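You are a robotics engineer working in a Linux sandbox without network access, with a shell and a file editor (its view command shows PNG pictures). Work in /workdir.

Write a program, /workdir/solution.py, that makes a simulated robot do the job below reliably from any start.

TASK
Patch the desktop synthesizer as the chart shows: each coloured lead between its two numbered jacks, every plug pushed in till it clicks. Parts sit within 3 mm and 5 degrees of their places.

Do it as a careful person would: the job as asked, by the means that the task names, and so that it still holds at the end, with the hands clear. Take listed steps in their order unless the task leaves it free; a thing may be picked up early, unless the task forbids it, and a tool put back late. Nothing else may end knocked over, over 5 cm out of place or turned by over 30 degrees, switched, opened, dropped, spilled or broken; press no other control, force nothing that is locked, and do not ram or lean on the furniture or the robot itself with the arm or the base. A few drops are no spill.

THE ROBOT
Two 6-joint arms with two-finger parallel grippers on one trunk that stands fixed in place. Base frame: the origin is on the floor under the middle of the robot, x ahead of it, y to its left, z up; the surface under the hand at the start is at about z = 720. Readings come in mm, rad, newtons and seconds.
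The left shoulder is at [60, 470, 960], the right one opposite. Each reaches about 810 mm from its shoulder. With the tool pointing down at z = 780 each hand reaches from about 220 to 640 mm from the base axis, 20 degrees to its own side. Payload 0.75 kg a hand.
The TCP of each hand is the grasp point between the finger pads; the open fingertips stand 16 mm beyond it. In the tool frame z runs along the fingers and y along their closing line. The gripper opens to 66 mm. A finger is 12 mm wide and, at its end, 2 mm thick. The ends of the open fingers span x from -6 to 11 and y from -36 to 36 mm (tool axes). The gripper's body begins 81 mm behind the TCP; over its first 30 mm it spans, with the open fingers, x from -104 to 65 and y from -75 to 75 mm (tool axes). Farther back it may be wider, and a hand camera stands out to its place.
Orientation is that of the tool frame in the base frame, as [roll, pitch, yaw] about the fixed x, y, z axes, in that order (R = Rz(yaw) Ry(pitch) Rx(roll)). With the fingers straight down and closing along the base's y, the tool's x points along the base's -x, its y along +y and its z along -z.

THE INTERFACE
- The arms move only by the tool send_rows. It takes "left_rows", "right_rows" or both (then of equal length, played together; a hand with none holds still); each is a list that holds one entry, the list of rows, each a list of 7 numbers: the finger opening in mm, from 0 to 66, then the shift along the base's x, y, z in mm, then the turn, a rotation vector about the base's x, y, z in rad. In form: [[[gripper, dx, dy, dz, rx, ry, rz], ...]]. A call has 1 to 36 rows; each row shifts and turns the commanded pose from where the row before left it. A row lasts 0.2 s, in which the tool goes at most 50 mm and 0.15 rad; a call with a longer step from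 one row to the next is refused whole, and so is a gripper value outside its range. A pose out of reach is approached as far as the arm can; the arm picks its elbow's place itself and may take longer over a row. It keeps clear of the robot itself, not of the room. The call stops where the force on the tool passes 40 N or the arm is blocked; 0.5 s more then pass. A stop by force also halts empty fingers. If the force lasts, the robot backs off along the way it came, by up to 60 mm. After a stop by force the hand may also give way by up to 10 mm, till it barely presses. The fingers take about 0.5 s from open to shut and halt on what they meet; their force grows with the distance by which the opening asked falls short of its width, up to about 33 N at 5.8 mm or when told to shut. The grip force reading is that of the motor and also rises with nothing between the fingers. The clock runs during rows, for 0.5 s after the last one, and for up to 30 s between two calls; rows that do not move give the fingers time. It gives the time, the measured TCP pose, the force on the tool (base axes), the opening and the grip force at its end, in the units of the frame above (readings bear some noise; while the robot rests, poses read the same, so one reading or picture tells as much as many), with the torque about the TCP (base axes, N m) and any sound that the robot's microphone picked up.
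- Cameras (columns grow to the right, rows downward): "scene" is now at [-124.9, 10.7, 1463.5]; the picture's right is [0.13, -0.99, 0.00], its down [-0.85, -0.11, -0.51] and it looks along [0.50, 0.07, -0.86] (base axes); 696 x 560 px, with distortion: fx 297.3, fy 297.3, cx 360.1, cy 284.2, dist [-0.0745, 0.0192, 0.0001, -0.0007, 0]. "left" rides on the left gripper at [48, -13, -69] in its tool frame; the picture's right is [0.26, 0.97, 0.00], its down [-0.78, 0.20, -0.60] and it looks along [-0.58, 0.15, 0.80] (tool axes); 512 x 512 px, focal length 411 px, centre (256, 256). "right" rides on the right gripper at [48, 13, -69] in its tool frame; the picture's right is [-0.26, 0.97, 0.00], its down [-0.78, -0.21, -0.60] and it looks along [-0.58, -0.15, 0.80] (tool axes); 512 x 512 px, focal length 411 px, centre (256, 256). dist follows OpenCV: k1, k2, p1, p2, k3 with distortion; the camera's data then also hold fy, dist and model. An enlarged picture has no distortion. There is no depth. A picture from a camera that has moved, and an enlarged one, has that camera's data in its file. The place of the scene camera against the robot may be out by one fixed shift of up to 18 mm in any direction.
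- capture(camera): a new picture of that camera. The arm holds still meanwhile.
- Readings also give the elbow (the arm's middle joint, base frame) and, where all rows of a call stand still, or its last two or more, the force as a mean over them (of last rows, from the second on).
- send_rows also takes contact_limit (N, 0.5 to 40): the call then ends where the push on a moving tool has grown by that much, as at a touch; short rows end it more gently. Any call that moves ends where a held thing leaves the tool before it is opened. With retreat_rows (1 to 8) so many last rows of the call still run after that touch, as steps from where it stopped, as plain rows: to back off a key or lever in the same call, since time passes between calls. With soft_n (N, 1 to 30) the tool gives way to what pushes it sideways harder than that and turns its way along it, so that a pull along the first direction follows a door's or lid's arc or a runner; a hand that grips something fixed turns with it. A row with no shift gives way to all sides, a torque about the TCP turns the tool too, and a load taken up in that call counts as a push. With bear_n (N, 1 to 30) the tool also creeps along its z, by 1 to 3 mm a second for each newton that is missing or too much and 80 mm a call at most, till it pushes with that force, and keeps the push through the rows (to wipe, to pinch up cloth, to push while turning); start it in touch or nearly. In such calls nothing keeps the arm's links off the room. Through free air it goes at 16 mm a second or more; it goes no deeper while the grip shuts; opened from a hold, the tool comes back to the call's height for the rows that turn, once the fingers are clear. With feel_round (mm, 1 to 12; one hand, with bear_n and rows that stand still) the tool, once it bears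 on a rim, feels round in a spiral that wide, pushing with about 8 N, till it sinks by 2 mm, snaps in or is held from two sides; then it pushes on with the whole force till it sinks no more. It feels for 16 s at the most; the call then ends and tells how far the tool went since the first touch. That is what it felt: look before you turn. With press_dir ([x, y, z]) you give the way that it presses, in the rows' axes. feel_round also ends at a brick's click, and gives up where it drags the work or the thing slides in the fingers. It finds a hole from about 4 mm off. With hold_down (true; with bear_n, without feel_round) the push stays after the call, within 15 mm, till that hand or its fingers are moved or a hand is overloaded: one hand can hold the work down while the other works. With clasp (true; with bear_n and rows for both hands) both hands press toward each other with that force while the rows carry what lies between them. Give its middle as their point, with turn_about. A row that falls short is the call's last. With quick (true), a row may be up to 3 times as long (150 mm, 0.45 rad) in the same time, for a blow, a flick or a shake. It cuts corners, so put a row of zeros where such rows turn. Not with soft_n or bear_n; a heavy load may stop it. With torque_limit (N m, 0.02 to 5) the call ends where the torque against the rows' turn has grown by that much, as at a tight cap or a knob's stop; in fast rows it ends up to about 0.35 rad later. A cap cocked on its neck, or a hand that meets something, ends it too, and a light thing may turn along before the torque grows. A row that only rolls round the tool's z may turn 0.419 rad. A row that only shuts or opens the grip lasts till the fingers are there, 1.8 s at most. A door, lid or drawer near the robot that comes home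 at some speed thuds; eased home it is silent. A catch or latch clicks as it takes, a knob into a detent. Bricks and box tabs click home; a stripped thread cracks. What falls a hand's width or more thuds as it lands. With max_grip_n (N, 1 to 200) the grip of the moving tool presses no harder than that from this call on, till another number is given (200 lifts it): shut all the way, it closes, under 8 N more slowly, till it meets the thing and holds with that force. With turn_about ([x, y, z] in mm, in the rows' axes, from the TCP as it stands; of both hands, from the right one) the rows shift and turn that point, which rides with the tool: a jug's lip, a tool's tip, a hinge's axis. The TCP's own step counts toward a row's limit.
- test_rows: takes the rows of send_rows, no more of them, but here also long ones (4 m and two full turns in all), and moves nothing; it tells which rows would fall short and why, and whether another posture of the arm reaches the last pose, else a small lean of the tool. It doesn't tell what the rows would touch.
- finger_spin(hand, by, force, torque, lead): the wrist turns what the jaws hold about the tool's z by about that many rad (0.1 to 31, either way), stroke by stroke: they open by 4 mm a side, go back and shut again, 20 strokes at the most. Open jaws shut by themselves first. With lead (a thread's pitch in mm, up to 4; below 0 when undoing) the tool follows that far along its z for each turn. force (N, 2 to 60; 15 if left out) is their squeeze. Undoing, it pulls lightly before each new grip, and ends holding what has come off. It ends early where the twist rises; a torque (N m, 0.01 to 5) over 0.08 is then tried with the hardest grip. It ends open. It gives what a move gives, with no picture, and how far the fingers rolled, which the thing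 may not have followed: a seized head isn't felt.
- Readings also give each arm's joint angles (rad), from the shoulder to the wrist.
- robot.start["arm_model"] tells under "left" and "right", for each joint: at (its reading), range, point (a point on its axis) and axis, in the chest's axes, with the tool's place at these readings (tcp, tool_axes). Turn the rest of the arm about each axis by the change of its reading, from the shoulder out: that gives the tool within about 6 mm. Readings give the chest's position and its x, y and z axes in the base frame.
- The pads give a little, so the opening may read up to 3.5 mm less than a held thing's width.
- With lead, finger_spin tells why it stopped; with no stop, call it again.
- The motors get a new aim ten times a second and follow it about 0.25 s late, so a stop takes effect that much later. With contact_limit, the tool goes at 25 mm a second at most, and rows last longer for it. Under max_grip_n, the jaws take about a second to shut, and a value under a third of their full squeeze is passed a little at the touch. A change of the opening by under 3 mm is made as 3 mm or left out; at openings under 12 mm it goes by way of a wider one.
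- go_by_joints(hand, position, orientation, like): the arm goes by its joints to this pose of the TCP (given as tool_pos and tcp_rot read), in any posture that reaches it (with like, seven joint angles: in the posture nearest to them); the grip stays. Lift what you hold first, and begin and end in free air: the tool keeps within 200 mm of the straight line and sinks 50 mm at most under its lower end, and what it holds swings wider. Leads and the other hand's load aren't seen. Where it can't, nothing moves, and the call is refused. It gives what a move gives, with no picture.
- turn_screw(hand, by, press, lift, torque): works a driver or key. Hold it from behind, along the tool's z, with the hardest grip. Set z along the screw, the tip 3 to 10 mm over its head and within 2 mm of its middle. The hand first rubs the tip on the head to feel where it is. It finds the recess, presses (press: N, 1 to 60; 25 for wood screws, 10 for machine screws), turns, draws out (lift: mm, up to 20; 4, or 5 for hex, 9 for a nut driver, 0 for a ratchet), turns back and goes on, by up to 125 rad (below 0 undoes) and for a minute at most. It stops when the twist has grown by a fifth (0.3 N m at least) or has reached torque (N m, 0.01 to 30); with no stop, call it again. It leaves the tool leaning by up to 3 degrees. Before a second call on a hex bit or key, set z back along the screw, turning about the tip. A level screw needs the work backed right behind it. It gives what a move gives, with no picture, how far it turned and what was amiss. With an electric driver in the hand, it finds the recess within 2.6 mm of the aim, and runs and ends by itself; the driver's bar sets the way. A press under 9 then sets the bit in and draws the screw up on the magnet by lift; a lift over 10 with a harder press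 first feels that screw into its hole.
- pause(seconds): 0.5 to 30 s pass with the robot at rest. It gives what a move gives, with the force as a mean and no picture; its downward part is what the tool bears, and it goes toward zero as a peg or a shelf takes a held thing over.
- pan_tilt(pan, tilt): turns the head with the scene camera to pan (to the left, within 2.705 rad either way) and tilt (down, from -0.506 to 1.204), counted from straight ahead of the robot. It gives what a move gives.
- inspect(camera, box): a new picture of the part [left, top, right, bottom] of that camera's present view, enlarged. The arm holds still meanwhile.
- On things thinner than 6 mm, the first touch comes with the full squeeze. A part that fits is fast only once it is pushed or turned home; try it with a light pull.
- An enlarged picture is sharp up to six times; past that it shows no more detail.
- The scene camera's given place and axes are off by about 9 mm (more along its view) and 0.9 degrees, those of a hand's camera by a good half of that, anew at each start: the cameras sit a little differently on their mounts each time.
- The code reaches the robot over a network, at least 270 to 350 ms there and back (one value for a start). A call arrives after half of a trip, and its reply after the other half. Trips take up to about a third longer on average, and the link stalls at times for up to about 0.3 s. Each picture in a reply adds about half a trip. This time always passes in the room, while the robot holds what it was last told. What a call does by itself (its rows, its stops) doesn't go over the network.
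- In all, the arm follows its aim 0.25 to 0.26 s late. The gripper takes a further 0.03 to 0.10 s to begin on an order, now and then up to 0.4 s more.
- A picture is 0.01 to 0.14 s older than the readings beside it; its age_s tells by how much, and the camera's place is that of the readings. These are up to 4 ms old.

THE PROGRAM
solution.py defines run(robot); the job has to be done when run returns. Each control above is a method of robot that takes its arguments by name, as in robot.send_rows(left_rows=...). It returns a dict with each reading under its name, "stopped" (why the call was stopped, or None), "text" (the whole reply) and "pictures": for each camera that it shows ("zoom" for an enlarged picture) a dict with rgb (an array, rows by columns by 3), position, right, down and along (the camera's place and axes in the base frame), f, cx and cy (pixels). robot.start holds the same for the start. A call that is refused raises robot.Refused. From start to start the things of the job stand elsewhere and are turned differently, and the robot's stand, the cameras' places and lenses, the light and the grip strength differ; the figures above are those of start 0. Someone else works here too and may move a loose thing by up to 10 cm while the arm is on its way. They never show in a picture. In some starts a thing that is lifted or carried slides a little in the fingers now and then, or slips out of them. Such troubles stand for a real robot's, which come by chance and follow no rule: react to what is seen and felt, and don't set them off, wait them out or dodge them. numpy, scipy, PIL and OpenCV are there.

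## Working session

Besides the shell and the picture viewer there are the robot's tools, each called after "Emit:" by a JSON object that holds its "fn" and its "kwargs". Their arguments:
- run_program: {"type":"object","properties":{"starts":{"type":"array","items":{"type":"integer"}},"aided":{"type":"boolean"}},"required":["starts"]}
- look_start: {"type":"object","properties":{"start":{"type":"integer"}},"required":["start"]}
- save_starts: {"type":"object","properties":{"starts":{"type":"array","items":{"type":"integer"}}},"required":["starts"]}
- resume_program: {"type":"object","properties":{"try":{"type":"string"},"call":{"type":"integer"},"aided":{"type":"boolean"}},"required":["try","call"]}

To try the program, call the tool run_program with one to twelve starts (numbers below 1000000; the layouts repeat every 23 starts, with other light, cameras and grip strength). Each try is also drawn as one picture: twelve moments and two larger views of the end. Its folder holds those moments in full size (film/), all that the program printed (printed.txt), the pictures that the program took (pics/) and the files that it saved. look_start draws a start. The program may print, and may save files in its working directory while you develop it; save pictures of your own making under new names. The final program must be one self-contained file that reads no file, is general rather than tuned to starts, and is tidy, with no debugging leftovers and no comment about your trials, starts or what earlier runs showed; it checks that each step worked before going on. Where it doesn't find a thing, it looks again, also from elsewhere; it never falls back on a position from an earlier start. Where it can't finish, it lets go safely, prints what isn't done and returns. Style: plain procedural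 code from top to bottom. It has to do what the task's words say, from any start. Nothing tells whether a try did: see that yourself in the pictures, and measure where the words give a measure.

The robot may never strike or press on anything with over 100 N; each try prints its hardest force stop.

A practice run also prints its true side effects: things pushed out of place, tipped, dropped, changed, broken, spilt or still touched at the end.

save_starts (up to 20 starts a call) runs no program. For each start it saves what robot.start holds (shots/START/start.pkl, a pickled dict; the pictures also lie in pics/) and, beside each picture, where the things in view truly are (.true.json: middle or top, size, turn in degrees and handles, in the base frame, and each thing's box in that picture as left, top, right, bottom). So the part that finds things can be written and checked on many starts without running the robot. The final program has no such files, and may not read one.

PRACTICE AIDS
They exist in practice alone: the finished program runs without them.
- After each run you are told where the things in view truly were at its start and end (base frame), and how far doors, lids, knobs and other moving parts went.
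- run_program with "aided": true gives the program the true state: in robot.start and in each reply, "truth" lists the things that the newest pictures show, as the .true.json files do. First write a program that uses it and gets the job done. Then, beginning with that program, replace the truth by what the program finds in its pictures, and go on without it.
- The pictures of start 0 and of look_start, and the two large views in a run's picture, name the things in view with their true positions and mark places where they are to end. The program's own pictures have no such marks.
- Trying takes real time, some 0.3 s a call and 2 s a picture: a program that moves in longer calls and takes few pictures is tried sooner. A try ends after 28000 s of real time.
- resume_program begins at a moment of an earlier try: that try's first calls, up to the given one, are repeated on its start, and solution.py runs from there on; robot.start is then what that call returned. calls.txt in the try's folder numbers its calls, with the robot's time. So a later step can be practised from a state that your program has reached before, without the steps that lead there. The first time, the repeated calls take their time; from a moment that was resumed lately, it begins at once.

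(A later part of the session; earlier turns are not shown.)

View /workdir/pics/v.png

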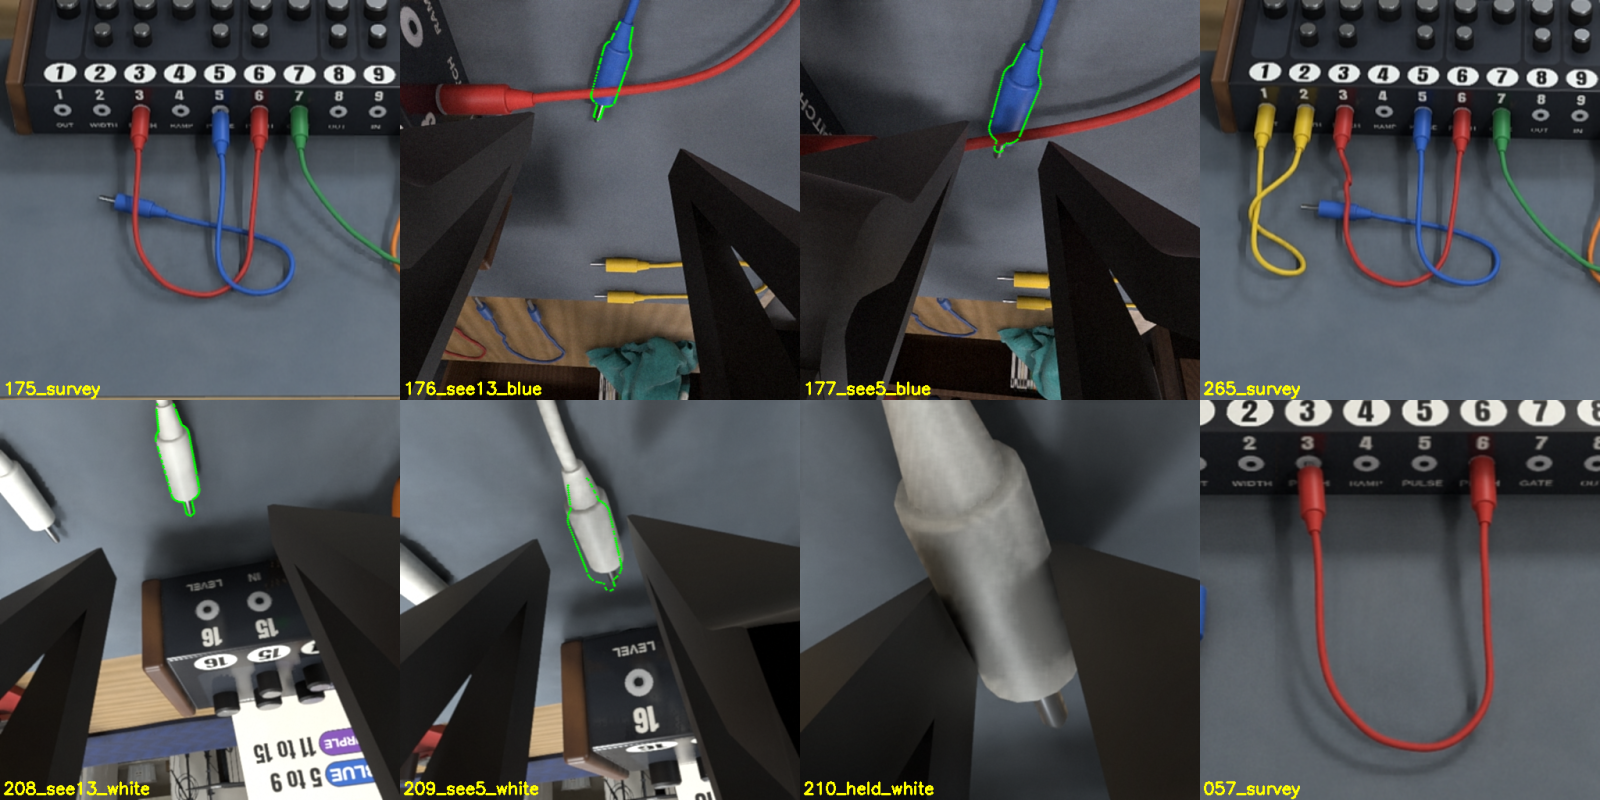

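```bash
cd /workdir && cat dev/mk.sh && wc -l src/*.py dev/*.py && cat src/_head.py src/a_geometry.py src/b_arm.py
```

```text
#!/bin/bash
cd /workdir; (cat src/_head.py; for f in src/[a-z]_*.py; do cat $f; echo; echo; done; for f in "$@"; do cat dev/$f.py; done) > solution.py; python3 -m py_compile solution.py; rm -rf __pycache__
    40 src/_head.py
   109 src/a_geometry.py
   144 src/b_arm.py
   118 src/c_calib.py
   108 src/d_plug.py
   156 src/e_scene.py
   235 src/f_hands.py
   171 src/g_job.py
    30 dev/ba.py
    40 dev/ba2.py
    40 dev/ba3.py
    35 dev/base.py
    21 dev/c1.py
     9 dev/dbg.py
    11 dev/e1.py
    18 dev/e2.py
    12 dev/e3.py
    25 dev/e4.py
    32 dev/e5.py
    34 dev/e6.py
    50 dev/fing.py
    44 dev/fing2.py
    39 dev/fing3.py
    64 dev/geo.py
    13 dev/k1.py
    14 dev/k2.py
    14 dev/k3.py
     8 dev/k4.py
     9 dev/k5.py
     8 dev/k6.py
    22 dev/k7.py
    48 dev/kin.py
    29 dev/kin2.py
    13 dev/lib.py
    17 dev/mont.py
    15 dev/p1.py
    57 dev/p2.py
    17 dev/p3.py
    17 dev/p4.py
    24 dev/q1.py
    22 dev/r1.py
    19 dev/r2.py
     9 dev/s1.py
    15 dev/show.py
     2 dev/state.py
    15 dev/sum.py
    41 dev/t1.py
    23 dev/t2.py
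    26 dev/t3.py
   124 dev/t4.py
    19 dev/t5.py
   130 dev/t6.py
    12 dev/t7.py
    22 dev/t8.py
    61 dev/trace.py
  2450 total
import cv2
import numpy as np
from scipy.optimize import least_squares
from scipy.spatial.transform import Rotation

# The synthesizer, in its own frame: 16 jack rings on the front and a number disc on top above each.
TABLE_LEVEL, JACK_HEIGHT = 720.0, 30.0
JACKS = np.array([[0.0, (7.5 - k) * 28.0, 0.0] for k in range(16)])
MARKS = np.vstack([JACKS, JACKS + [12.1, 0, 24.7]])
MARK_SIZES = np.repeat([12.0, 21.4], 16)
CASE = np.array([[0.0, -247, -30], [107, 247, 36]])
BOARD = np.array([[-230.0, -450, -30], [30, 450, 30]])

# A plug, along its own x from the middle of its body: (station, radius) of boot, body, pin and cable end.
PLUG_PROFILE = [[(-23, 2.8), (-13, 4.5)], [(-13.1, 4.9), (-12.8, 5.7), (-12, 6), (13.1, 6)],
                [(13, 1.77), (25.1, 1.77), (26.8, 0.45)], [(-35, 2.6), (-23, 2.1)]]
PLUG_RADIUS, PLUG_SHOULDER, PLUG_TIP = 6.0, 13.1, 26.8
LYING = PLUG_RADIUS - JACK_HEIGHT

# Where a plug shows its colour and where not: station, sideways, share of an end face's bulge, weight.
PLUG_PATTERN = np.array([[station, aside * side, bulge, weight] for side in (1, -1) for station, aside, bulge, weight in [
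    (-11.5, 4.4, -0.4, 0.07), (-6, 4, 0, 0.07), (0, 4, 0, 0.07), (6, 4, 0, 0.07), (11.5, 3.5, 0.7, 0.07),
    (-18, 1.5, 0, 0.05), (-22, 0.7, 0, 0.05), (-27, 0.3, 0, 0.05),
    (-9, 8, 0, -0.07), (0, 8, 0, -0.07), (9, 8, 0, -0.07), (-16, 6, -0.5, -0.08), (-26, 5, 0, -0.06),
    (14.5, 3.5, 0.85, -0.12), (18, 3.5, 1, -0.1)]])
HUES = {"red": (-25, 14), "orange": (14, 37), "yellow": (37, 75), "green": (85, 175), "blue": (195, 245),
        "purple": (245, 315), "white": None}

# The hand, in the tool frame: the outline of one fingertip at zero opening, and the corners of what is behind it.
FINGER_OUTLINE = np.array([[11.0, 12.5, -8], [6.1, 1.45, 16.5], [6.35, -0.2, 16], [-3.45, -0.25, 16], [-12.45, 2.3, -8]])
HAND_CORNERS = np.array([[x, y * side, z] for side in (1, -1) for x, y, z in
                         [(6, 12, 16), (-4, 12, 16), (11, 23, -8), (-13, 14, -8), (65, 30, -60), (20, 70, -81)]])
PITCH = np.radians(20)
UP = np.array([0.0, 0, 1])

# Likely sizes of an arm's errors: joint offsets, sag, base shift, tool shift, tool turn.
ERROR_SIZES = np.r_[0.02, 0.02, 0.02, 0.05, 0.04, 0.07, [0.01] * 4, [15.0] * 3, [2.0] * 3, [0.007] * 3]
JOINT_STIFFNESS = np.array([68.0, 200, 350, 55, 85, 30])


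# ---------------------------------------------------------------- geometry and pictures

def turn(vector):
    return cv2.Rodrigues(np.asarray(vector, float))[0]


def turn_to(new, old):
    return Rotation.from_matrix(new @ old.T).as_rotvec()


def unit(v):
    return v / np.maximum(np.linalg.norm(v, axis=-1, keepdims=True), 1e-9)


def nearest_rotation(matrix):
    u, _, v = np.linalg.svd(matrix)
    return u @ v


def heading(yaw):
    return np.array([np.cos(yaw), np.sin(yaw), 0.0])


def camera_of(picture):
    """A camera is a dict: place t, axes R, focal length f, centre c and its picture."""
    axes = np.column_stack([picture["right"], picture["down"], picture["along"]])
    return {"t": np.array(picture["position"], float), "R": nearest_rotation(axes), "f": picture["f"],
            "c": np.array([picture["cx"], picture["cy"]]) - 0.5, "rgb": np.ascontiguousarray(picture["rgb"])}


def nudged(cam, change):
    return dict(cam, t=cam["t"] + change[:3], R=turn(change[3:6]) @ cam["R"])


def depth_of(cam, points):
    return (points - cam["t"]) @ cam["R"][:, 2]


def project(cam, points):
    local = (points - cam["t"]) @ cam["R"]
    return local[..., :2] / np.maximum(local[..., 2:], 1.0) * cam["f"] + cam["c"]


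def rays_of(cam, pixels):
    flat = (np.asarray(pixels, float) - cam["c"]) / cam["f"]
    return np.concatenate([flat, np.ones_like(flat[..., :1])], -1) @ cam["R"].T


def on_level(cam, pixels, z):
    rays = rays_of(cam, pixels)
    return cam["t"] + rays * (z - cam["t"][2]) / np.minimum(rays[..., 2:], -1e-3)


def in_picture(cam, pixels, margin=3):
    size = np.array(cam["rgb"].shape[1::-1])
    return ((pixels >= margin) & (pixels < size - margin)).all(-1)


def sample(image, pixels):
    """Values of an image at sub-pixel places; the last axis of the result holds the channels."""
    flat = pixels.reshape(-1, 2).astype(np.float32)
    grid = np.zeros((len(flat) // 1024 + 1, 1024, 2), np.float32)
    grid.reshape(-1, 2)[:len(flat)] = flat
    values = cv2.remap(image, grid, None, cv2.INTER_LINEAR, borderMode=cv2.BORDER_REPLICATE)
    values = values.reshape(grid.size // 2, -1)
    return values[:len(flat)].reshape(*pixels.shape[:-1], values.shape[1])


def smooth(cam, sigma=0.8):
    return cv2.GaussianBlur(cam["rgb"].astype(np.float32), (0, 0), sigma)


def find_edges(image, pixels, normals, reach, falling=False):
    """Offset along each normal to the best edge near the pixel, and that edge's strength."""
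    steps = np.arange(-reach - 1, reach + 1.01, 0.5)
    values = sample(image, pixels[:, None] + steps[:, None] * normals[:, None])
    slope, steps = values[:, 2:] - values[:, :-2], steps[1:-1]
    strength = np.maximum(-slope[..., 0], 0) if falling else np.linalg.norm(slope, axis=2)
    best = np.argmax((strength * np.exp(-0.5 * (steps / reach) ** 2))[:, 1:-1], 1) + 1
    before, peak, after = (strength[np.arange(len(best)), best + k] for k in (-1, 0, 1))
    shift = np.clip(0.5 * (before - after) / np.minimum(before - 2 * peak + after, -1e-6), -1, 1)
    return steps[best] + 0.5 * shift, np.where(peak >= np.maximum(before, after), peak, 0)


def find_ovals(rgb):
    """Bright ovals with something dark inside (jack rings, number discs): column, row, long diameter."""
    grey = cv2.GaussianBlur(rgb.min(2), (0, 0), 0.7)
    found = []
    for level in (25, 35, 50, 70, 95, 125, 160, 195, 225):
        contours, tree = cv2.findContours((grey > level).astype(np.uint8), cv2.RETR_CCOMP, cv2.CHAIN_APPROX_NONE)
        for contour, links in zip(contours, tree[0] if contours else []):
            if links[3] >= 0 or links[2] < 0 or not 16 < len(contour) < 1500:
                continue
            centre, size, angle = cv2.fitEllipse(contour)
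            if not min(size) > 4:
                continue
            local = (contour[:, 0] - centre) @ turn([0, 0, np.radians(angle)])[:2, :2] / size * 2
            error = np.sqrt(np.mean((np.linalg.norm(local, axis=1) - 1) ** 2) * size[0] * size[1]) / 2
            if error < 0.42 + 0.004 * max(size):
                found.append([*centre, max(size) + 1, error])
    found = np.array(sorted(found, key=lambda oval: oval[3])).reshape(-1, 4)
    ovals = []
    while len(found):
        same = np.linalg.norm(found[:, :2] - found[0, :2], axis=1) < found[0, 2] / 4
        ovals.append(np.median(found[same, :3], 0))
        found = found[~same]
    return np.array(ovals).reshape(-1, 3)


# ---------------------------------------------------------------- the arms

def make_arm(robot, hand):
    start, joints = robot.start, [0, 1, 3, 4, 5, 6]
    model = start["arm_model"][hand]
    chest = np.array(start["chest position"], float)
    arm = {"robot": robot, "hand": hand, "side": 1 if hand == "left" else -1,
           "at": np.array(model["at"])[joints], "range": np.array(model["range"])[joints],
           "points": np.array(model["point"])[joints] + chest, "axes": unit(np.array(model["axis"])[joints]),
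           "tcp": np.array(model["tcp"]) + chest, "tool": nearest_rotation(np.array(model["tool_axes"]).T),
           "errors": np.zeros(len(ERROR_SIZES)), "views": [], "slack": np.zeros(6), "opening": 66.0}
    take_readings(arm, start)
    cam = camera_of(start["pictures"][hand])
    place, axes = arm["read"]
    arm["mount"] = {"t": axes.T @ (cam["t"] - place), "R": axes.T @ cam["R"]}
    arm["lens"] = {"f": cam["f"], "c": cam["c"]}
    return arm


def chain(arm, q):
    """Place and axes of the tool at joint angles q, and the Jacobian there."""
    axes, shift, pivots, spins = np.eye(3), np.zeros(3), [], []
    for point, axis, angle in zip(arm["points"], arm["axes"], q - arm["at"]):
        pivots.append(axes @ point + shift)
        spins.append(axes @ axis)
        axes = axes @ turn(axis * angle)
        shift = pivots[-1] - axes @ point
    place, spins = axes @ arm["tcp"] + shift, np.array(spins)
    return place, axes @ arm["tool"], np.vstack([np.cross(spins, place - np.array(pivots)).T, spins.T])


def true_chain(arm, q, errors=None):
    """The same with the arm's errors: joint offsets, sag under gravity, a shifted base and a shifted tool."""
    errors = arm["errors"] if errors is None else errors
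    bend = errors[:6].copy()
    bend[1:5] += errors[6:10] * chain(arm, q)[2][2, 1:5] / [500, 400, 200, 200]
    place, axes, jacobian = chain(arm, q + bend)
    return place + errors[10:13] + axes @ errors[13:16], axes @ turn(errors[16:19]), jacobian


def joints_for(arm, place, axes, model=true_chain):
    """Joint angles that bring the tool to a pose, found from the present ones; None if there are none."""
    q = arm["q"].copy()
    for _ in range(60):
        now, now_axes, jacobian = model(arm, q)
        weights = np.array([1, 1, 1, 200, 200, 200])
        miss, jacobian = np.r_[place - now, turn_to(axes, now_axes)] * weights, jacobian * weights[:, None]
        if np.abs(miss).max() < 0.02:
            return q
        step = np.linalg.solve(jacobian.T @ jacobian + 9 * np.eye(6), jacobian.T @ miss)
        q = np.clip(q + step / max(1, np.abs(step).max() / 0.3), *arm["range"].T)
    return None


def take_readings(arm, reply):
    hand = arm["hand"]
    arm["read"] = (np.array(reply[hand + "_tool_pos"], float),
                   Rotation.from_euler("xyz", reply[hand + "_tcp_rot"]).as_matrix())
    arm["q"] = np.array(reply[hand + "_joint angles"])[[0, 1, 3, 4, 5, 6]]
    exact = joints_for(arm, *arm["read"], model=chain)
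    if exact is not None and np.abs(exact - arm["q"]).max() < 0.02:
        arm["q"] = exact
    arm["width"] = reply[hand + "_gripper_width"]
    arm["force"] = np.array(reply[hand + "_wrist_force"], float)


def tool_pose(arm):
    return true_chain(arm, arm["q"])[:2]


def send(arm, steps, opening=None, **options):
    """Play steps (shift and turn); 'slack' keeps track of how far the command lies ahead of the reading."""
    if opening is not None:
        arm["opening"] = opening
    place, axes = arm["read"]
    rows = [[float(arm["opening"]), *map(float, step)] for step in steps]
    reply = arm["robot"].send_rows(**{arm["hand"] + "_rows": [rows]}, **options)
    take_readings(arm, reply)
    aim = turn(arm["slack"][3:]) @ axes
    for step in steps:
        aim = turn(step[3:]) @ aim
    ahead = arm["slack"][:3] + np.sum(steps, 0)[:3] + place - arm["read"][0]
    arm["slack"] = np.r_[ahead, turn_to(aim, arm["read"][1])]
    if reply["stopped"] or "bear_n" in options:
        arm["slack"] = np.zeros(6)
    return reply


def steps_of(change, speed):
    """A move split into rows that ease in and out; speed is in mm a row."""
    count = int(np.ceil(max(np.linalg.norm(change[:3]) / speed, np.linalg.norm(change[3:]) / 0.09, 1))) + 1
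    share = np.sin(np.linspace(0, np.pi, count + 2)[1:-1]) ** 0.5
    return list(share[:, None] / share.sum() * change)


def move(arm, poses, opening=None, speed=25, **options):
    """Take the tool through true poses; returns whether it ran without a stop."""
    place, axes = arm["read"][0] + arm["slack"][:3], turn(arm["slack"][3:]) @ arm["read"][1]
    steps = []
    for pose in poses:
        q = joints_for(arm, *pose)
        if q is None:
            return False
        goal, goal_axes, _ = chain(arm, q)
        steps += steps_of(np.r_[goal - place, turn_to(goal_axes, axes)], speed)
        place, axes = goal, goal_axes
    return not any(send(arm, steps[k:k + 36], opening, **options)["stopped"] for k in range(0, len(steps), 36))


def shift(arm, by, speed=10, **options):
    return send(arm, steps_of(np.r_[by, 0, 0, 0], speed), **options)


def set_opening(arm, opening):
    send(arm, [np.zeros(6)] * 3, opening)


def hand_camera(arm, box=None):
    """A new picture of the hand's camera, with its pose in the tool frame."""
    if box is None:
        reply = arm["robot"].capture(camera=arm["hand"])
    else:
        reply = arm["robot"].inspect(camera=arm["hand"], box=[int(v) for v in box])
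    picture = reply["pictures"][arm["hand"] if box is None else "zoom"]
    cam = dict(camera_of(picture), **arm["mount"])
    tip, base = FINGER_OUTLINE[[1, 3, 2]], np.vstack([FINGER_OUTLINE[[0, 4]], [11, 3.5, -8]])
    finger = np.vstack([tip, tip + 2.4 * (base - tip)]) + [0, arm["width"] / 2, 0]
    return dict(cam, fingers=[project(cam, finger), project(cam, finger * [1, -1, 1])])


def in_room(cam, place, axes):
    return dict(cam, t=place + axes @ cam["t"], R=axes @ cam["R"])


def tool_axes(yaw, pitch=PITCH, roll=0.0):
    """The tool pointing down, leaning forward by pitch and rolled about its heading."""
    return turn([0, 0, yaw]) @ turn([roll, 0, 0]) @ turn([0, -pitch, 0]) @ np.diag([-1.0, 1, -1])


def park(arm):
    """Take the hand up and out to its side, clear of the work and of the head's view."""
    place, axes = tool_pose(arm)
    rest = np.array([300.0, 430 * arm["side"], 1030]), tool_axes(0, 0)
    return move(arm, [(place + [-10, 0, 60], axes), rest] if place[2] < 880 else [rest], speed=40)
```

```bash
cd /workdir && cat src/f_hands.py
```

```text
# ---------------------------------------------------------------- where the hand can work

def in_synth(synth, points):
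    return (points - synth["place"]) @ turn([0, 0, synth["yaw"]])


def jack_plug(synth, jack):
    """The pose of a plug that is home in a jack."""
    return plug_at(synth_point(synth, JACKS[jack] - [PLUG_SHOULDER, 0, 0]), synth["yaw"])


def gap_of(synth, plug):
    """How far a plug in a jack is short of home."""
    return -in_synth(synth, plug["t"])[0] - PLUG_SHOULDER


def elbow_at(arm, synth, place, axes):
    """The elbow's bend at a pose; 0 if elbow or wrist have no room to spare or the hand meets the synthesizer."""
    corners = in_synth(synth, place + HAND_CORNERS @ axes.T)
    if ((corners > CASE[0] - 1) & (corners < CASE[1] + 1)).all(1).any():
        return 0
    q = joints_for(arm, place, axes)
    return q[2] if q is not None and q[2] > 0.62 and abs(q[4]) > 0.2 and (np.abs(q[[3, 5]]) < 2.9).all() else 0


def grips_for(arm, synth, plug, facing=1):
    """The tool poses in which the arm can take a plug by its body, facing the way of its pin or against it."""
    side, yaw = arm["side"], yaw_of(plug) + np.pi * (facing < 0)
    for pitch, roll in np.radians([(20, 0), (12, 0), (20, -10 * side), (28, -10 * side), (20, 10 * side), (3, 0)]):
        axes = tool_axes(yaw, pitch, roll)
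        drop = max(-(axes @ corner)[2] for corner in [(6.35, 7, 16), (6.35, -7, 16)]) - (PLUG_RADIUS - 0.8)
        point = np.array([2.0, 0, (drop + 2 * axes[2, 0]) / -axes[2, 2]])
        place = plug["t"] - (1 + 12 * max(PITCH - pitch, 0)) * plug["R"][:, 0] - axes @ point
        if elbow_at(arm, synth, place, axes):
            yield place, axes


def in_hand(plug, place, axes):
    return {"t": axes.T @ (plug["t"] - place), "R": axes.T @ plug["R"]}


def tool_for(held, goal, roll=0.0):
    """The tool pose that brings a held plug to a level pose, rolled about the plug's axis."""
    along = held["R"][:, 0]
    up = unit(along * along[2] - UP)
    axes = goal["R"] @ turn([roll, 0, 0]) @ np.array([along, np.cross(up, along), up])
    return goal["t"] - axes @ held["t"], axes


def plugging_poses(arm, synth, held, jack, filled):
    """The (strain, tool pose) in which the arm can push the held plug home, the easiest first."""
    side, found = arm["side"], []
    for roll in [0, -9, 9, -17] + ([] if jack - side in filled else [-27]):
        place, axes = tool_for(held, jack_plug(synth, jack), np.radians(roll * side))
        elbow = elbow_at(arm, synth, place, axes)
        if elbow and joints_for(arm, place + 22 * heading(synth["yaw"]), axes) is not None:
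            found.append((abs(roll) / 100 + 1.5 * max(0.95 - elbow, 0), (place, axes)))
    return sorted(found, key=lambda entry: entry[0])


# ---------------------------------------------------------------- handling a plug

def glide(arm, pose, offsets):
    """Approach a pose through offsets in short steps, making up for the arm's lag; returns whether it got there."""
    for k, offset in enumerate(offsets[1:]):
        place, axes = tool_pose(arm)
        lag = np.r_[pose[0] + offsets[k] - place, turn_to(pose[1], axes) * (k == 0)] * (0.9 if k < 2 else 0.55)
        lag = np.clip(lag, -np.repeat([12, 0.1], 3), np.repeat([12, 0.1], 3))
        if send(arm, [(np.r_[offset - offsets[k], 0, 0, 0] + lag) / 2] * 2)["stopped"]:
            return False
    return np.linalg.norm(pose[0] + offsets[-1] - tool_pose(arm)[0]) < 5


def raised(pose, by):
    return pose[0] + by * UP, pose[1]


def drawn_back(pose, by):
    return pose[0] - by * pose[1][:, 2], pose[1]


def let_go(arm):
    set_opening(arm, 21)
    move(arm, [drawn_back(tool_pose(arm), 35)], speed=12)


def see_plug(arm, synth, colour, plug, reach):
    """Measure a plug with the hand's camera, within reach mm of where it is expected; None if it isn't there."""
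    cam = hand_camera(arm)
    sight_synth(arm, synth, cam)
    cam = in_room(cam, *tool_pose(arm))
    image = likeness(cam, colour, depth_of(cam, plug["t"]))
    found, score = search_plug(cam, image, plug, grid_of([1, 0, 0], [0, 1, 0], reach, reach / 14),
                               turns_about(UP, -2 * reach, 2 * reach, reach / 4))
    fitted, share = fit_plug([cam], found, np.array([3, 3, 1.5, 0.06, 0.06, 0.1]))
    return fitted if share > 0.45 and score > 0.3 else found if score > 0.55 else None


def see_held(arm, colour, held):
    """Measure how the plug sits in the shut fingers; None if they hold anything else."""
    if not 8.5 < arm["width"] < 12.3:
        return None
    middle = project(dict(arm["mount"], **arm["lens"]), held["t"] - 3 * held["R"][:, 0])
    cam = hand_camera(arm, np.clip(np.r_[middle - 105, middle + 105], 0, 511))
    along = held["R"][:, 0]
    found, score = search_plug(cam, likeness(cam, colour, depth_of(cam, held["t"])), held,
                               grid_of(along, 0.55 * np.cross(along, [0, 1, 0]), 9, 0.75), turns_about([0, 1, 0], -24, 24, 4))
    sizes = np.array([1, 0.5, 1, 0.01, 0.04, 0.01])
    fitted, share = max((fit_plug([cam], start, sizes, (1.5, 0.8, 0.4, 0.25)) for start in (held, found)), key=lambda fit: fit[1])
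    return fitted if share > 0.4 else None


def take_plug(arm, synth, colour, plug, facing, choice):
    """Close the fingers on a plug's body; returns its pose in the hand, or None with the hand open and clear."""
    def grip_of(plug):
        grips = list(grips_for(arm, synth, plug, facing))
        return grips[choice % len(grips)] if grips else None

    grip = grip_of(plug)
    for height, opening, reach in ((62, 44, 13), (20, 24, 5)):
        view = drawn_back(grip, height)
        if not move(arm, [raised(view, 70), view] if height > 50 else [view], opening, speed=height * 0.55):
            return None
        plug = see_plug(arm, synth, colour, plug, reach)
        if plug is None:
            return None
        grip = grip_of(plug) or grip
    if glide(arm, grip, np.outer([20, 13, 7.5, 4, 1.5, 0], -grip[1][:, 2])):
        held = in_hand(plug, *tool_pose(arm))
        set_opening(arm, 0)
        along = held["R"][:, 0]
        held = see_held(arm, colour, {"t": held["t"] * [1, 0, 1], "R": turn(np.cross(along, unit(along * [1, 0, 1]))) @ held["R"]})
        if held is not None:
            return held
    let_go(arm)
    return None


def carry(arm, synth, pose):
    """Lift the plug over the leads and take it to a pose, by a way that keeps off the synthesizer."""
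    lifted = raised(tool_pose(arm), 50)
    way = [lifted]
    behind = in_synth(synth, lifted[0])[0] + 45
    if behind > 0:
        way.append((lifted[0] - behind * heading(synth["yaw"]), lifted[1]))
    return move(arm, way + [pose], speed=15)


def put_down(arm, synth, held, spot):
    """Lay the held plug on the board and let go."""
    pose = raised(tool_for(held, spot), 1)
    if move(arm, [raised(pose, 60), raised(pose, 16)], speed=15):
        glide(arm, pose, np.outer([16, 9, 4, 1.5, 0], UP))
    let_go(arm)


def pin_at(arm, synth, held, jack):
    """Where the held plug's tip is against the mouth of a jack: depth, left, up."""
    place, axes = tool_pose(arm)
    return in_synth(synth, place + axes @ (held["t"] + PLUG_TIP * held["R"][:, 0])) - JACKS[jack]


def slide_pin(arm, synth, held, jack, way, aim):
    """Slide the pin along its jack, in (way 1) or out (way -1); returns 'home', 'out', 'missed' or 'stuck'.

    Where the pin stalls, the command leads by just the bend that more force along the jack gives the soft joints,
    so that the plug is pushed straight and doesn't jam.
    """
    frame, ahead = turn([0, 0, synth["yaw"]]), heading(synth["yaw"])
    free, force, stride, blocked, inside, outcome = arm["slack"].copy(), 0.0, 0.0, 0.0, False, "stuck"
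    pin = pin_at(arm, synth, held, jack)
    depth = pin[0]
    for _ in range(26):
        short, depth = stride - way * (pin[0] - depth), pin[0]
        if not inside and depth > 3:
            aim, inside = pin * [0, 1, 0.7 if way > 0 else 1], True
        more = max(np.clip(3 * short / max(stride, 0.8), -2, 3), -force) if depth > 2 else 0.0
        blocked = 0.0 if depth > 2 else blocked + short
        if way > 0 and blocked > 4:
            outcome = "missed"
            break
        if force + more > (23 if way > 0 else 12) or depth > 19 or more > 0 and np.linalg.norm(arm["force"]) > 34:
            break
        force, stride = force + more, 2.5 if depth < 7 or way < 0 else 0.9
        jacobian = chain(arm, arm["q"])[2]
        bend = jacobian @ (jacobian[:3].T @ (way * ahead + 0.2 * UP * (way > 0)) / 1000 / JOINT_STIFFNESS)
        advance = way * (stride - short * (depth > 2))
        straighten = 0.6 * np.cross(tool_pose(arm)[1] @ held["R"][:, 0], ahead)
        step = np.r_[frame @ ([advance, 0, 0] + 0.5 * (aim - pin) * [0, not inside, 1]), np.clip(straighten, -0.04, 0.04)]
        reply = send(arm, [(step + bend * more) / 2] * 2)
        pin = pin_at(arm, synth, held, jack)
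        if any(word in str(reply.get("heard")) for word in ("snap", "click")) and way > 0 and pin[0] > 8:
            outcome = "home"
        elif pin[0] < -4 and way < 0:
            return "out"
        if outcome == "home" or reply["stopped"]:
            break
    if arm["slack"].any():
        send(arm, [(free * (0.5 if inside else 1) - arm["slack"]) / 2] * 2)
    return outcome


def plug_in(arm, job, colour, held, jack):
    """Take the held plug to its jack and push it home; returns 'home', 'stuck', 'lost' or 'held'."""
    side = arm["side"]
    for attempt, (inward, upward) in enumerate([(0.4, -0.35), (1.5, -0.35), (0.4, 0.9), (0.4, -1.6), (-0.9, -0.35)]):
        synth = job["synth"]
        ahead, poses = heading(synth["yaw"]), plugging_poses(arm, synth, held, jack, job["home"])
        if not poses:
            return "held"
        choice = attempt // 2 % len(poses)
        pose = poses[choice][1]
        look = raised((pose[0] - 4 * ahead, pose[1]), 68)
        if attempt == 0:
            carry(arm, synth, look)
        else:
            move(arm, [(pose[0] - 38 * ahead + 12 * UP, pose[1]), look], speed=15)
        held = see_held(arm, colour, held)
        if held is None:
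            return "lost"
        if sight_synth(arm, synth, hand_camera(arm)) < 2 and survey(job) and job["synth"] is not synth:
            continue
        poses = plugging_poses(arm, synth, held, jack, job["home"]) or poses
        aim = np.array([0, -inward * side, upward])
        pose = poses[min(choice, len(poses) - 1)][1]
        way = [(24, 12), (18, 8), (13, 4.5), (9, 2.2), (6, 0.8), (3.5, 0.2), (1, 0)]
        offsets = [turn([0, 0, synth["yaw"]]) @ (aim + [PLUG_SHOULDER - PLUG_TIP - back, 0, up]) for back, up in way]
        if not (move(arm, [(pose[0] + offsets[0], pose[1])], speed=15) and glide(arm, pose, offsets)):
            continue
        outcome = slide_pin(arm, synth, held, jack, 1, aim)
        if outcome == "home":
            return outcome
        if pin_at(arm, synth, held, jack)[0] > 6 and attempt > 0 or slide_pin(arm, synth, held, jack, -1, aim) != "out":
            return "stuck"
    return "held"
```

```bash
cd /workdir && cat src/g_job.py
```

```text
# ---------------------------------------------------------------- the job

def find_job(robot):
    """Find the synthesizer and read the chart, from several turns of the head if need be; None if that fails."""
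    for pan, tilt, box in [(0, 0.9, [150, 200, 550, 360]), (0, 0.85, [90, 170, 610, 420]), (0.15, 0.95, [90, 120, 610, 420]),
                           (-0.15, 0.95, [90, 120, 610, 420])]:
        robot.pan_tilt(pan=float(pan), tilt=tilt)
        head = camera_of(robot.capture(camera="scene")["pictures"]["scene"])
        synth = find_synth(scene_camera(robot, box))
        if synth is None:
            continue
        head = nudged(head, synth["levelling"])
        cam = scene_camera(robot, box_around(head, synth, (150, -260, 100), (190, 260, 290)))
        chart = read_chart(nudged(cam, synth["levelling"]), synth)
        if chart is not None:
            return {"robot": robot, "head": head, "synth": synth, "board": synth, "chart": chart, "home": set(), "tries": {}}
    return None


def survey(job):
    """A new picture of the board; follows the synthesizer if it has moved. Returns whether that was seen."""
    synth = job["synth"]
    cam = nudged(scene_camera(job["robot"], box_around(job["head"], job["board"], *BOARD)), synth["levelling"])
    job["cam"], job["images"] = cam, {}
    found = find_synth(cam, synth)
    if found is not None and np.abs(synth_point(found, JACKS) - synth_point(synth, JACKS)).max() > 1.2:
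        job["synth"] = found
    return found is not None


def image_of(job, colour):
    if colour not in job["images"]:
        job["images"][colour] = likeness(job["cam"], colour, depth_of(job["cam"], job["synth"]["place"]))
    return job["images"][colour]


def lead_state(job, colour):
    """What the newest survey shows of a lead: its empty jacks, its loose plugs, and its plugs that aren't home."""
    cam, synth, image = job["cam"], job["synth"], image_of(job, colour)
    seen = {jack: plug_in_jack(cam, image, synth, jack) for jack, wanted in job["chart"].items() if wanted == colour}
    empty = [jack for jack, plug in seen.items() if plug is None]
    loose = plugs_on_board(cam, image, synth, job["board"]) if empty else []
    for jack, plug in seen.items():
        if plug is None and len(loose) >= len(empty) or plug is not None and gap_of(synth, plug) > 3:
            job["home"].discard(jack)
    empty = [jack for jack in empty if jack not in job["home"]]
    return empty, loose[:len(empty)], {jack: plug for jack, plug in seen.items() if plug and jack not in job["home"]}


def pairing_cost(synth, plug, jack, loose, empty):
    """Low where taking this plug to this jack first neither drags, crosses nor covers the lead's other plug."""
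    goal = jack_plug(synth, jack)["t"]
    cost = 0.1 * np.linalg.norm(plug["t"] - goal)
    for other in loose:
        if other is not plug:
            cost += max(np.linalg.norm(other["t"] - goal) - 150, 0)
            cost += 100 * ((plug["t"][1] > other["t"][1]) != (jack == min(empty)))
            cost += 80 * (abs(in_synth(synth, other["t"])[1] - JACKS[jack, 1]) < 25)
    return cost


def best_arm(job, arms, plug, jack):
    """The arm that can both take this plug and push it into this jack most easily, or None."""
    synth, able = job["synth"], []
    for arm in arms:
        grip = next(grips_for(arm, synth, plug), None)
        poses = plugging_poses(arm, synth, in_hand(plug, *grip), jack, job["home"]) if grip else []
        if poses:
            across = -arm["side"] * (plug["t"][1] + 2 * jack_plug(synth, jack)["t"][1]) / 3000
            able.append((poses[0][0] + across + 0.4 * job["tries"].get((jack, arm["hand"]), 0), arm))
    return min(able, key=lambda entry: entry[0])[1] if able else None


def free_spots(job, colour, near):
    """Places on the board where a plug can be laid clear of the other leads, the nearest to a point first."""
    synth, grid = job["synth"], board_grid(job["board"])
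    others = np.max([image_of(job, name) for name in set(job["chart"].values()) - {colour}], 0)
    clutter = cv2.blur(sample(others, project(job["cam"], grid))[..., 0], (19, 31))[25:-20:5, 15:-15:5]
    grid = grid[25:-20:5, 15:-15:5]
    cost = 1500 * clutter + 0.3 * np.linalg.norm(grid - near, axis=2) + 1e6 * (in_synth(synth, grid)[..., 0] > -70)
    return [plug_at(grid.reshape(-1, 3)[k], synth["yaw"]) for k in np.argsort(cost, None)[:400] if cost.flat[k] < 1e6]


def pass_over(job, arms, colour, plug, jack):
    """Move a plug that no arm can take straight to its jack to a place from where one can."""
    synth = job["synth"]
    spots = free_spots(job, colour, (plug["t"] + jack_plug(synth, jack)["t"]) / 2)
    for facing in (1, -1):
        for arm in arms:
            grip = next(grips_for(arm, synth, plug, facing), None)
            for spot in spots if grip else []:
                spot = dict(spot, R=turn([0, 0, yaw_of(plug) * 0.5 * (facing < 0)]) @ spot["R"])
                if elbow_at(arm, synth, *tool_for(in_hand(plug, *grip), spot)) and best_arm(job, arms, spot, jack):
                    held = take_plug(arm, synth, colour, plug, facing, job["tries"][jack] // 3)
                    if held is not None:
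                        carry(arm, synth, raised(tool_for(held, spot), 60))
                        put_down(arm, synth, held, spot)
                    park(arm)
                    return


def fit_one(job, arms, colour, plug, jack, in_jack):
    """One try at getting a plug home, from the board or from where it sticks in its jack."""
    arm = best_arm(job, arms, plug, jack)
    job["tries"][jack] = job["tries"].get(jack, 0) + 1
    if arm is None:
        if not in_jack:
            pass_over(job, arms, colour, plug, jack)
        return
    tries = job["tries"][jack, arm["hand"]] = job["tries"].get((jack, arm["hand"]), 0) + 1
    if tries == 3:
        calibrate(arm, job["synth"])
    held = take_plug(arm, job["synth"], colour, plug, 1, (tries - 1) // 2)
    if held is not None:
        if in_jack:
            outcome = slide_pin(arm, job["synth"], held, jack, 1, np.zeros(3))
        else:
            outcome = plug_in(arm, job, colour, held, jack)
        if outcome in ("held", "lost") and arm["width"] > 3:
            put_down(arm, job["synth"], held, free_spots(job, colour, plug["t"])[0])
        else:
            let_go(arm)
        if outcome in ("home", "stuck"):
            seen = see_plug(arm, job["synth"], colour, jack_plug(job["synth"], jack), 8)
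            if outcome == "home" or in_jack and seen is not None and gap_of(job["synth"], seen) < 0.8:
                job["home"].add(jack)
    park(arm)


def work_on_lead(job, arms, colour):
    """Do the next thing that a lead needs; returns whether there was anything that could be done."""
    empty, loose, short = lead_state(job, colour)
    tasks = [(-1, plug, jack) for jack, plug in short.items()]
    tasks += [(pairing_cost(job["synth"], plug, jack, loose, empty), plug, jack) for plug in loose for jack in empty]
    tasks = [task for task in tasks if job["tries"].get(task[2], 0) < 7]
    if tasks:
        _, plug, jack = min(tasks, key=lambda task: task[0] + 60 * max(job["tries"].get(task[2], 0) - 1, 0))
        fit_one(job, arms, colour, plug, jack, jack in short)
    return bool(tasks)


def patch(job, arms):
    """Patch the leads from the middle of the board outwards, until a survey shows nothing more to do."""
    survey(job)
    offsets = {colour: abs(sum(in_synth(job["synth"], plug["t"])[1] for plug in lead_state(job, colour)[1]))
               for colour in set(job["chart"].values())}
    order = sorted(offsets, key=offsets.get)
    while any(work_on_lead(job, arms, colour) for colour in order):
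        survey(job)


def run(robot):
    arms = [make_arm(robot, hand) for hand in ("left", "right")]
    for arm in arms:
        park(arm)
    job = find_job(robot)
    if job is None:
        print("Not done: the synthesizer or its chart was not found.")
        return
    able = [arm for arm in arms if calibrate(arm, job["synth"]) or calibrate(arm, job["synth"])]
    try:
        patch(job, able)
    except robot.Refused as refusal:
        print("The robot refused a move:", refusal)
        for arm in arms:
            let_go(arm)
            park(arm)
    for jack in sorted(set(job["chart"]) - job["home"]):
        print(f"Not done: the {job['chart'][jack]} plug is not home in jack {jack + 1}.")
    if len(job["home"]) == len(job["chart"]):
        print("All leads are patched and every plug has clicked home.")
```

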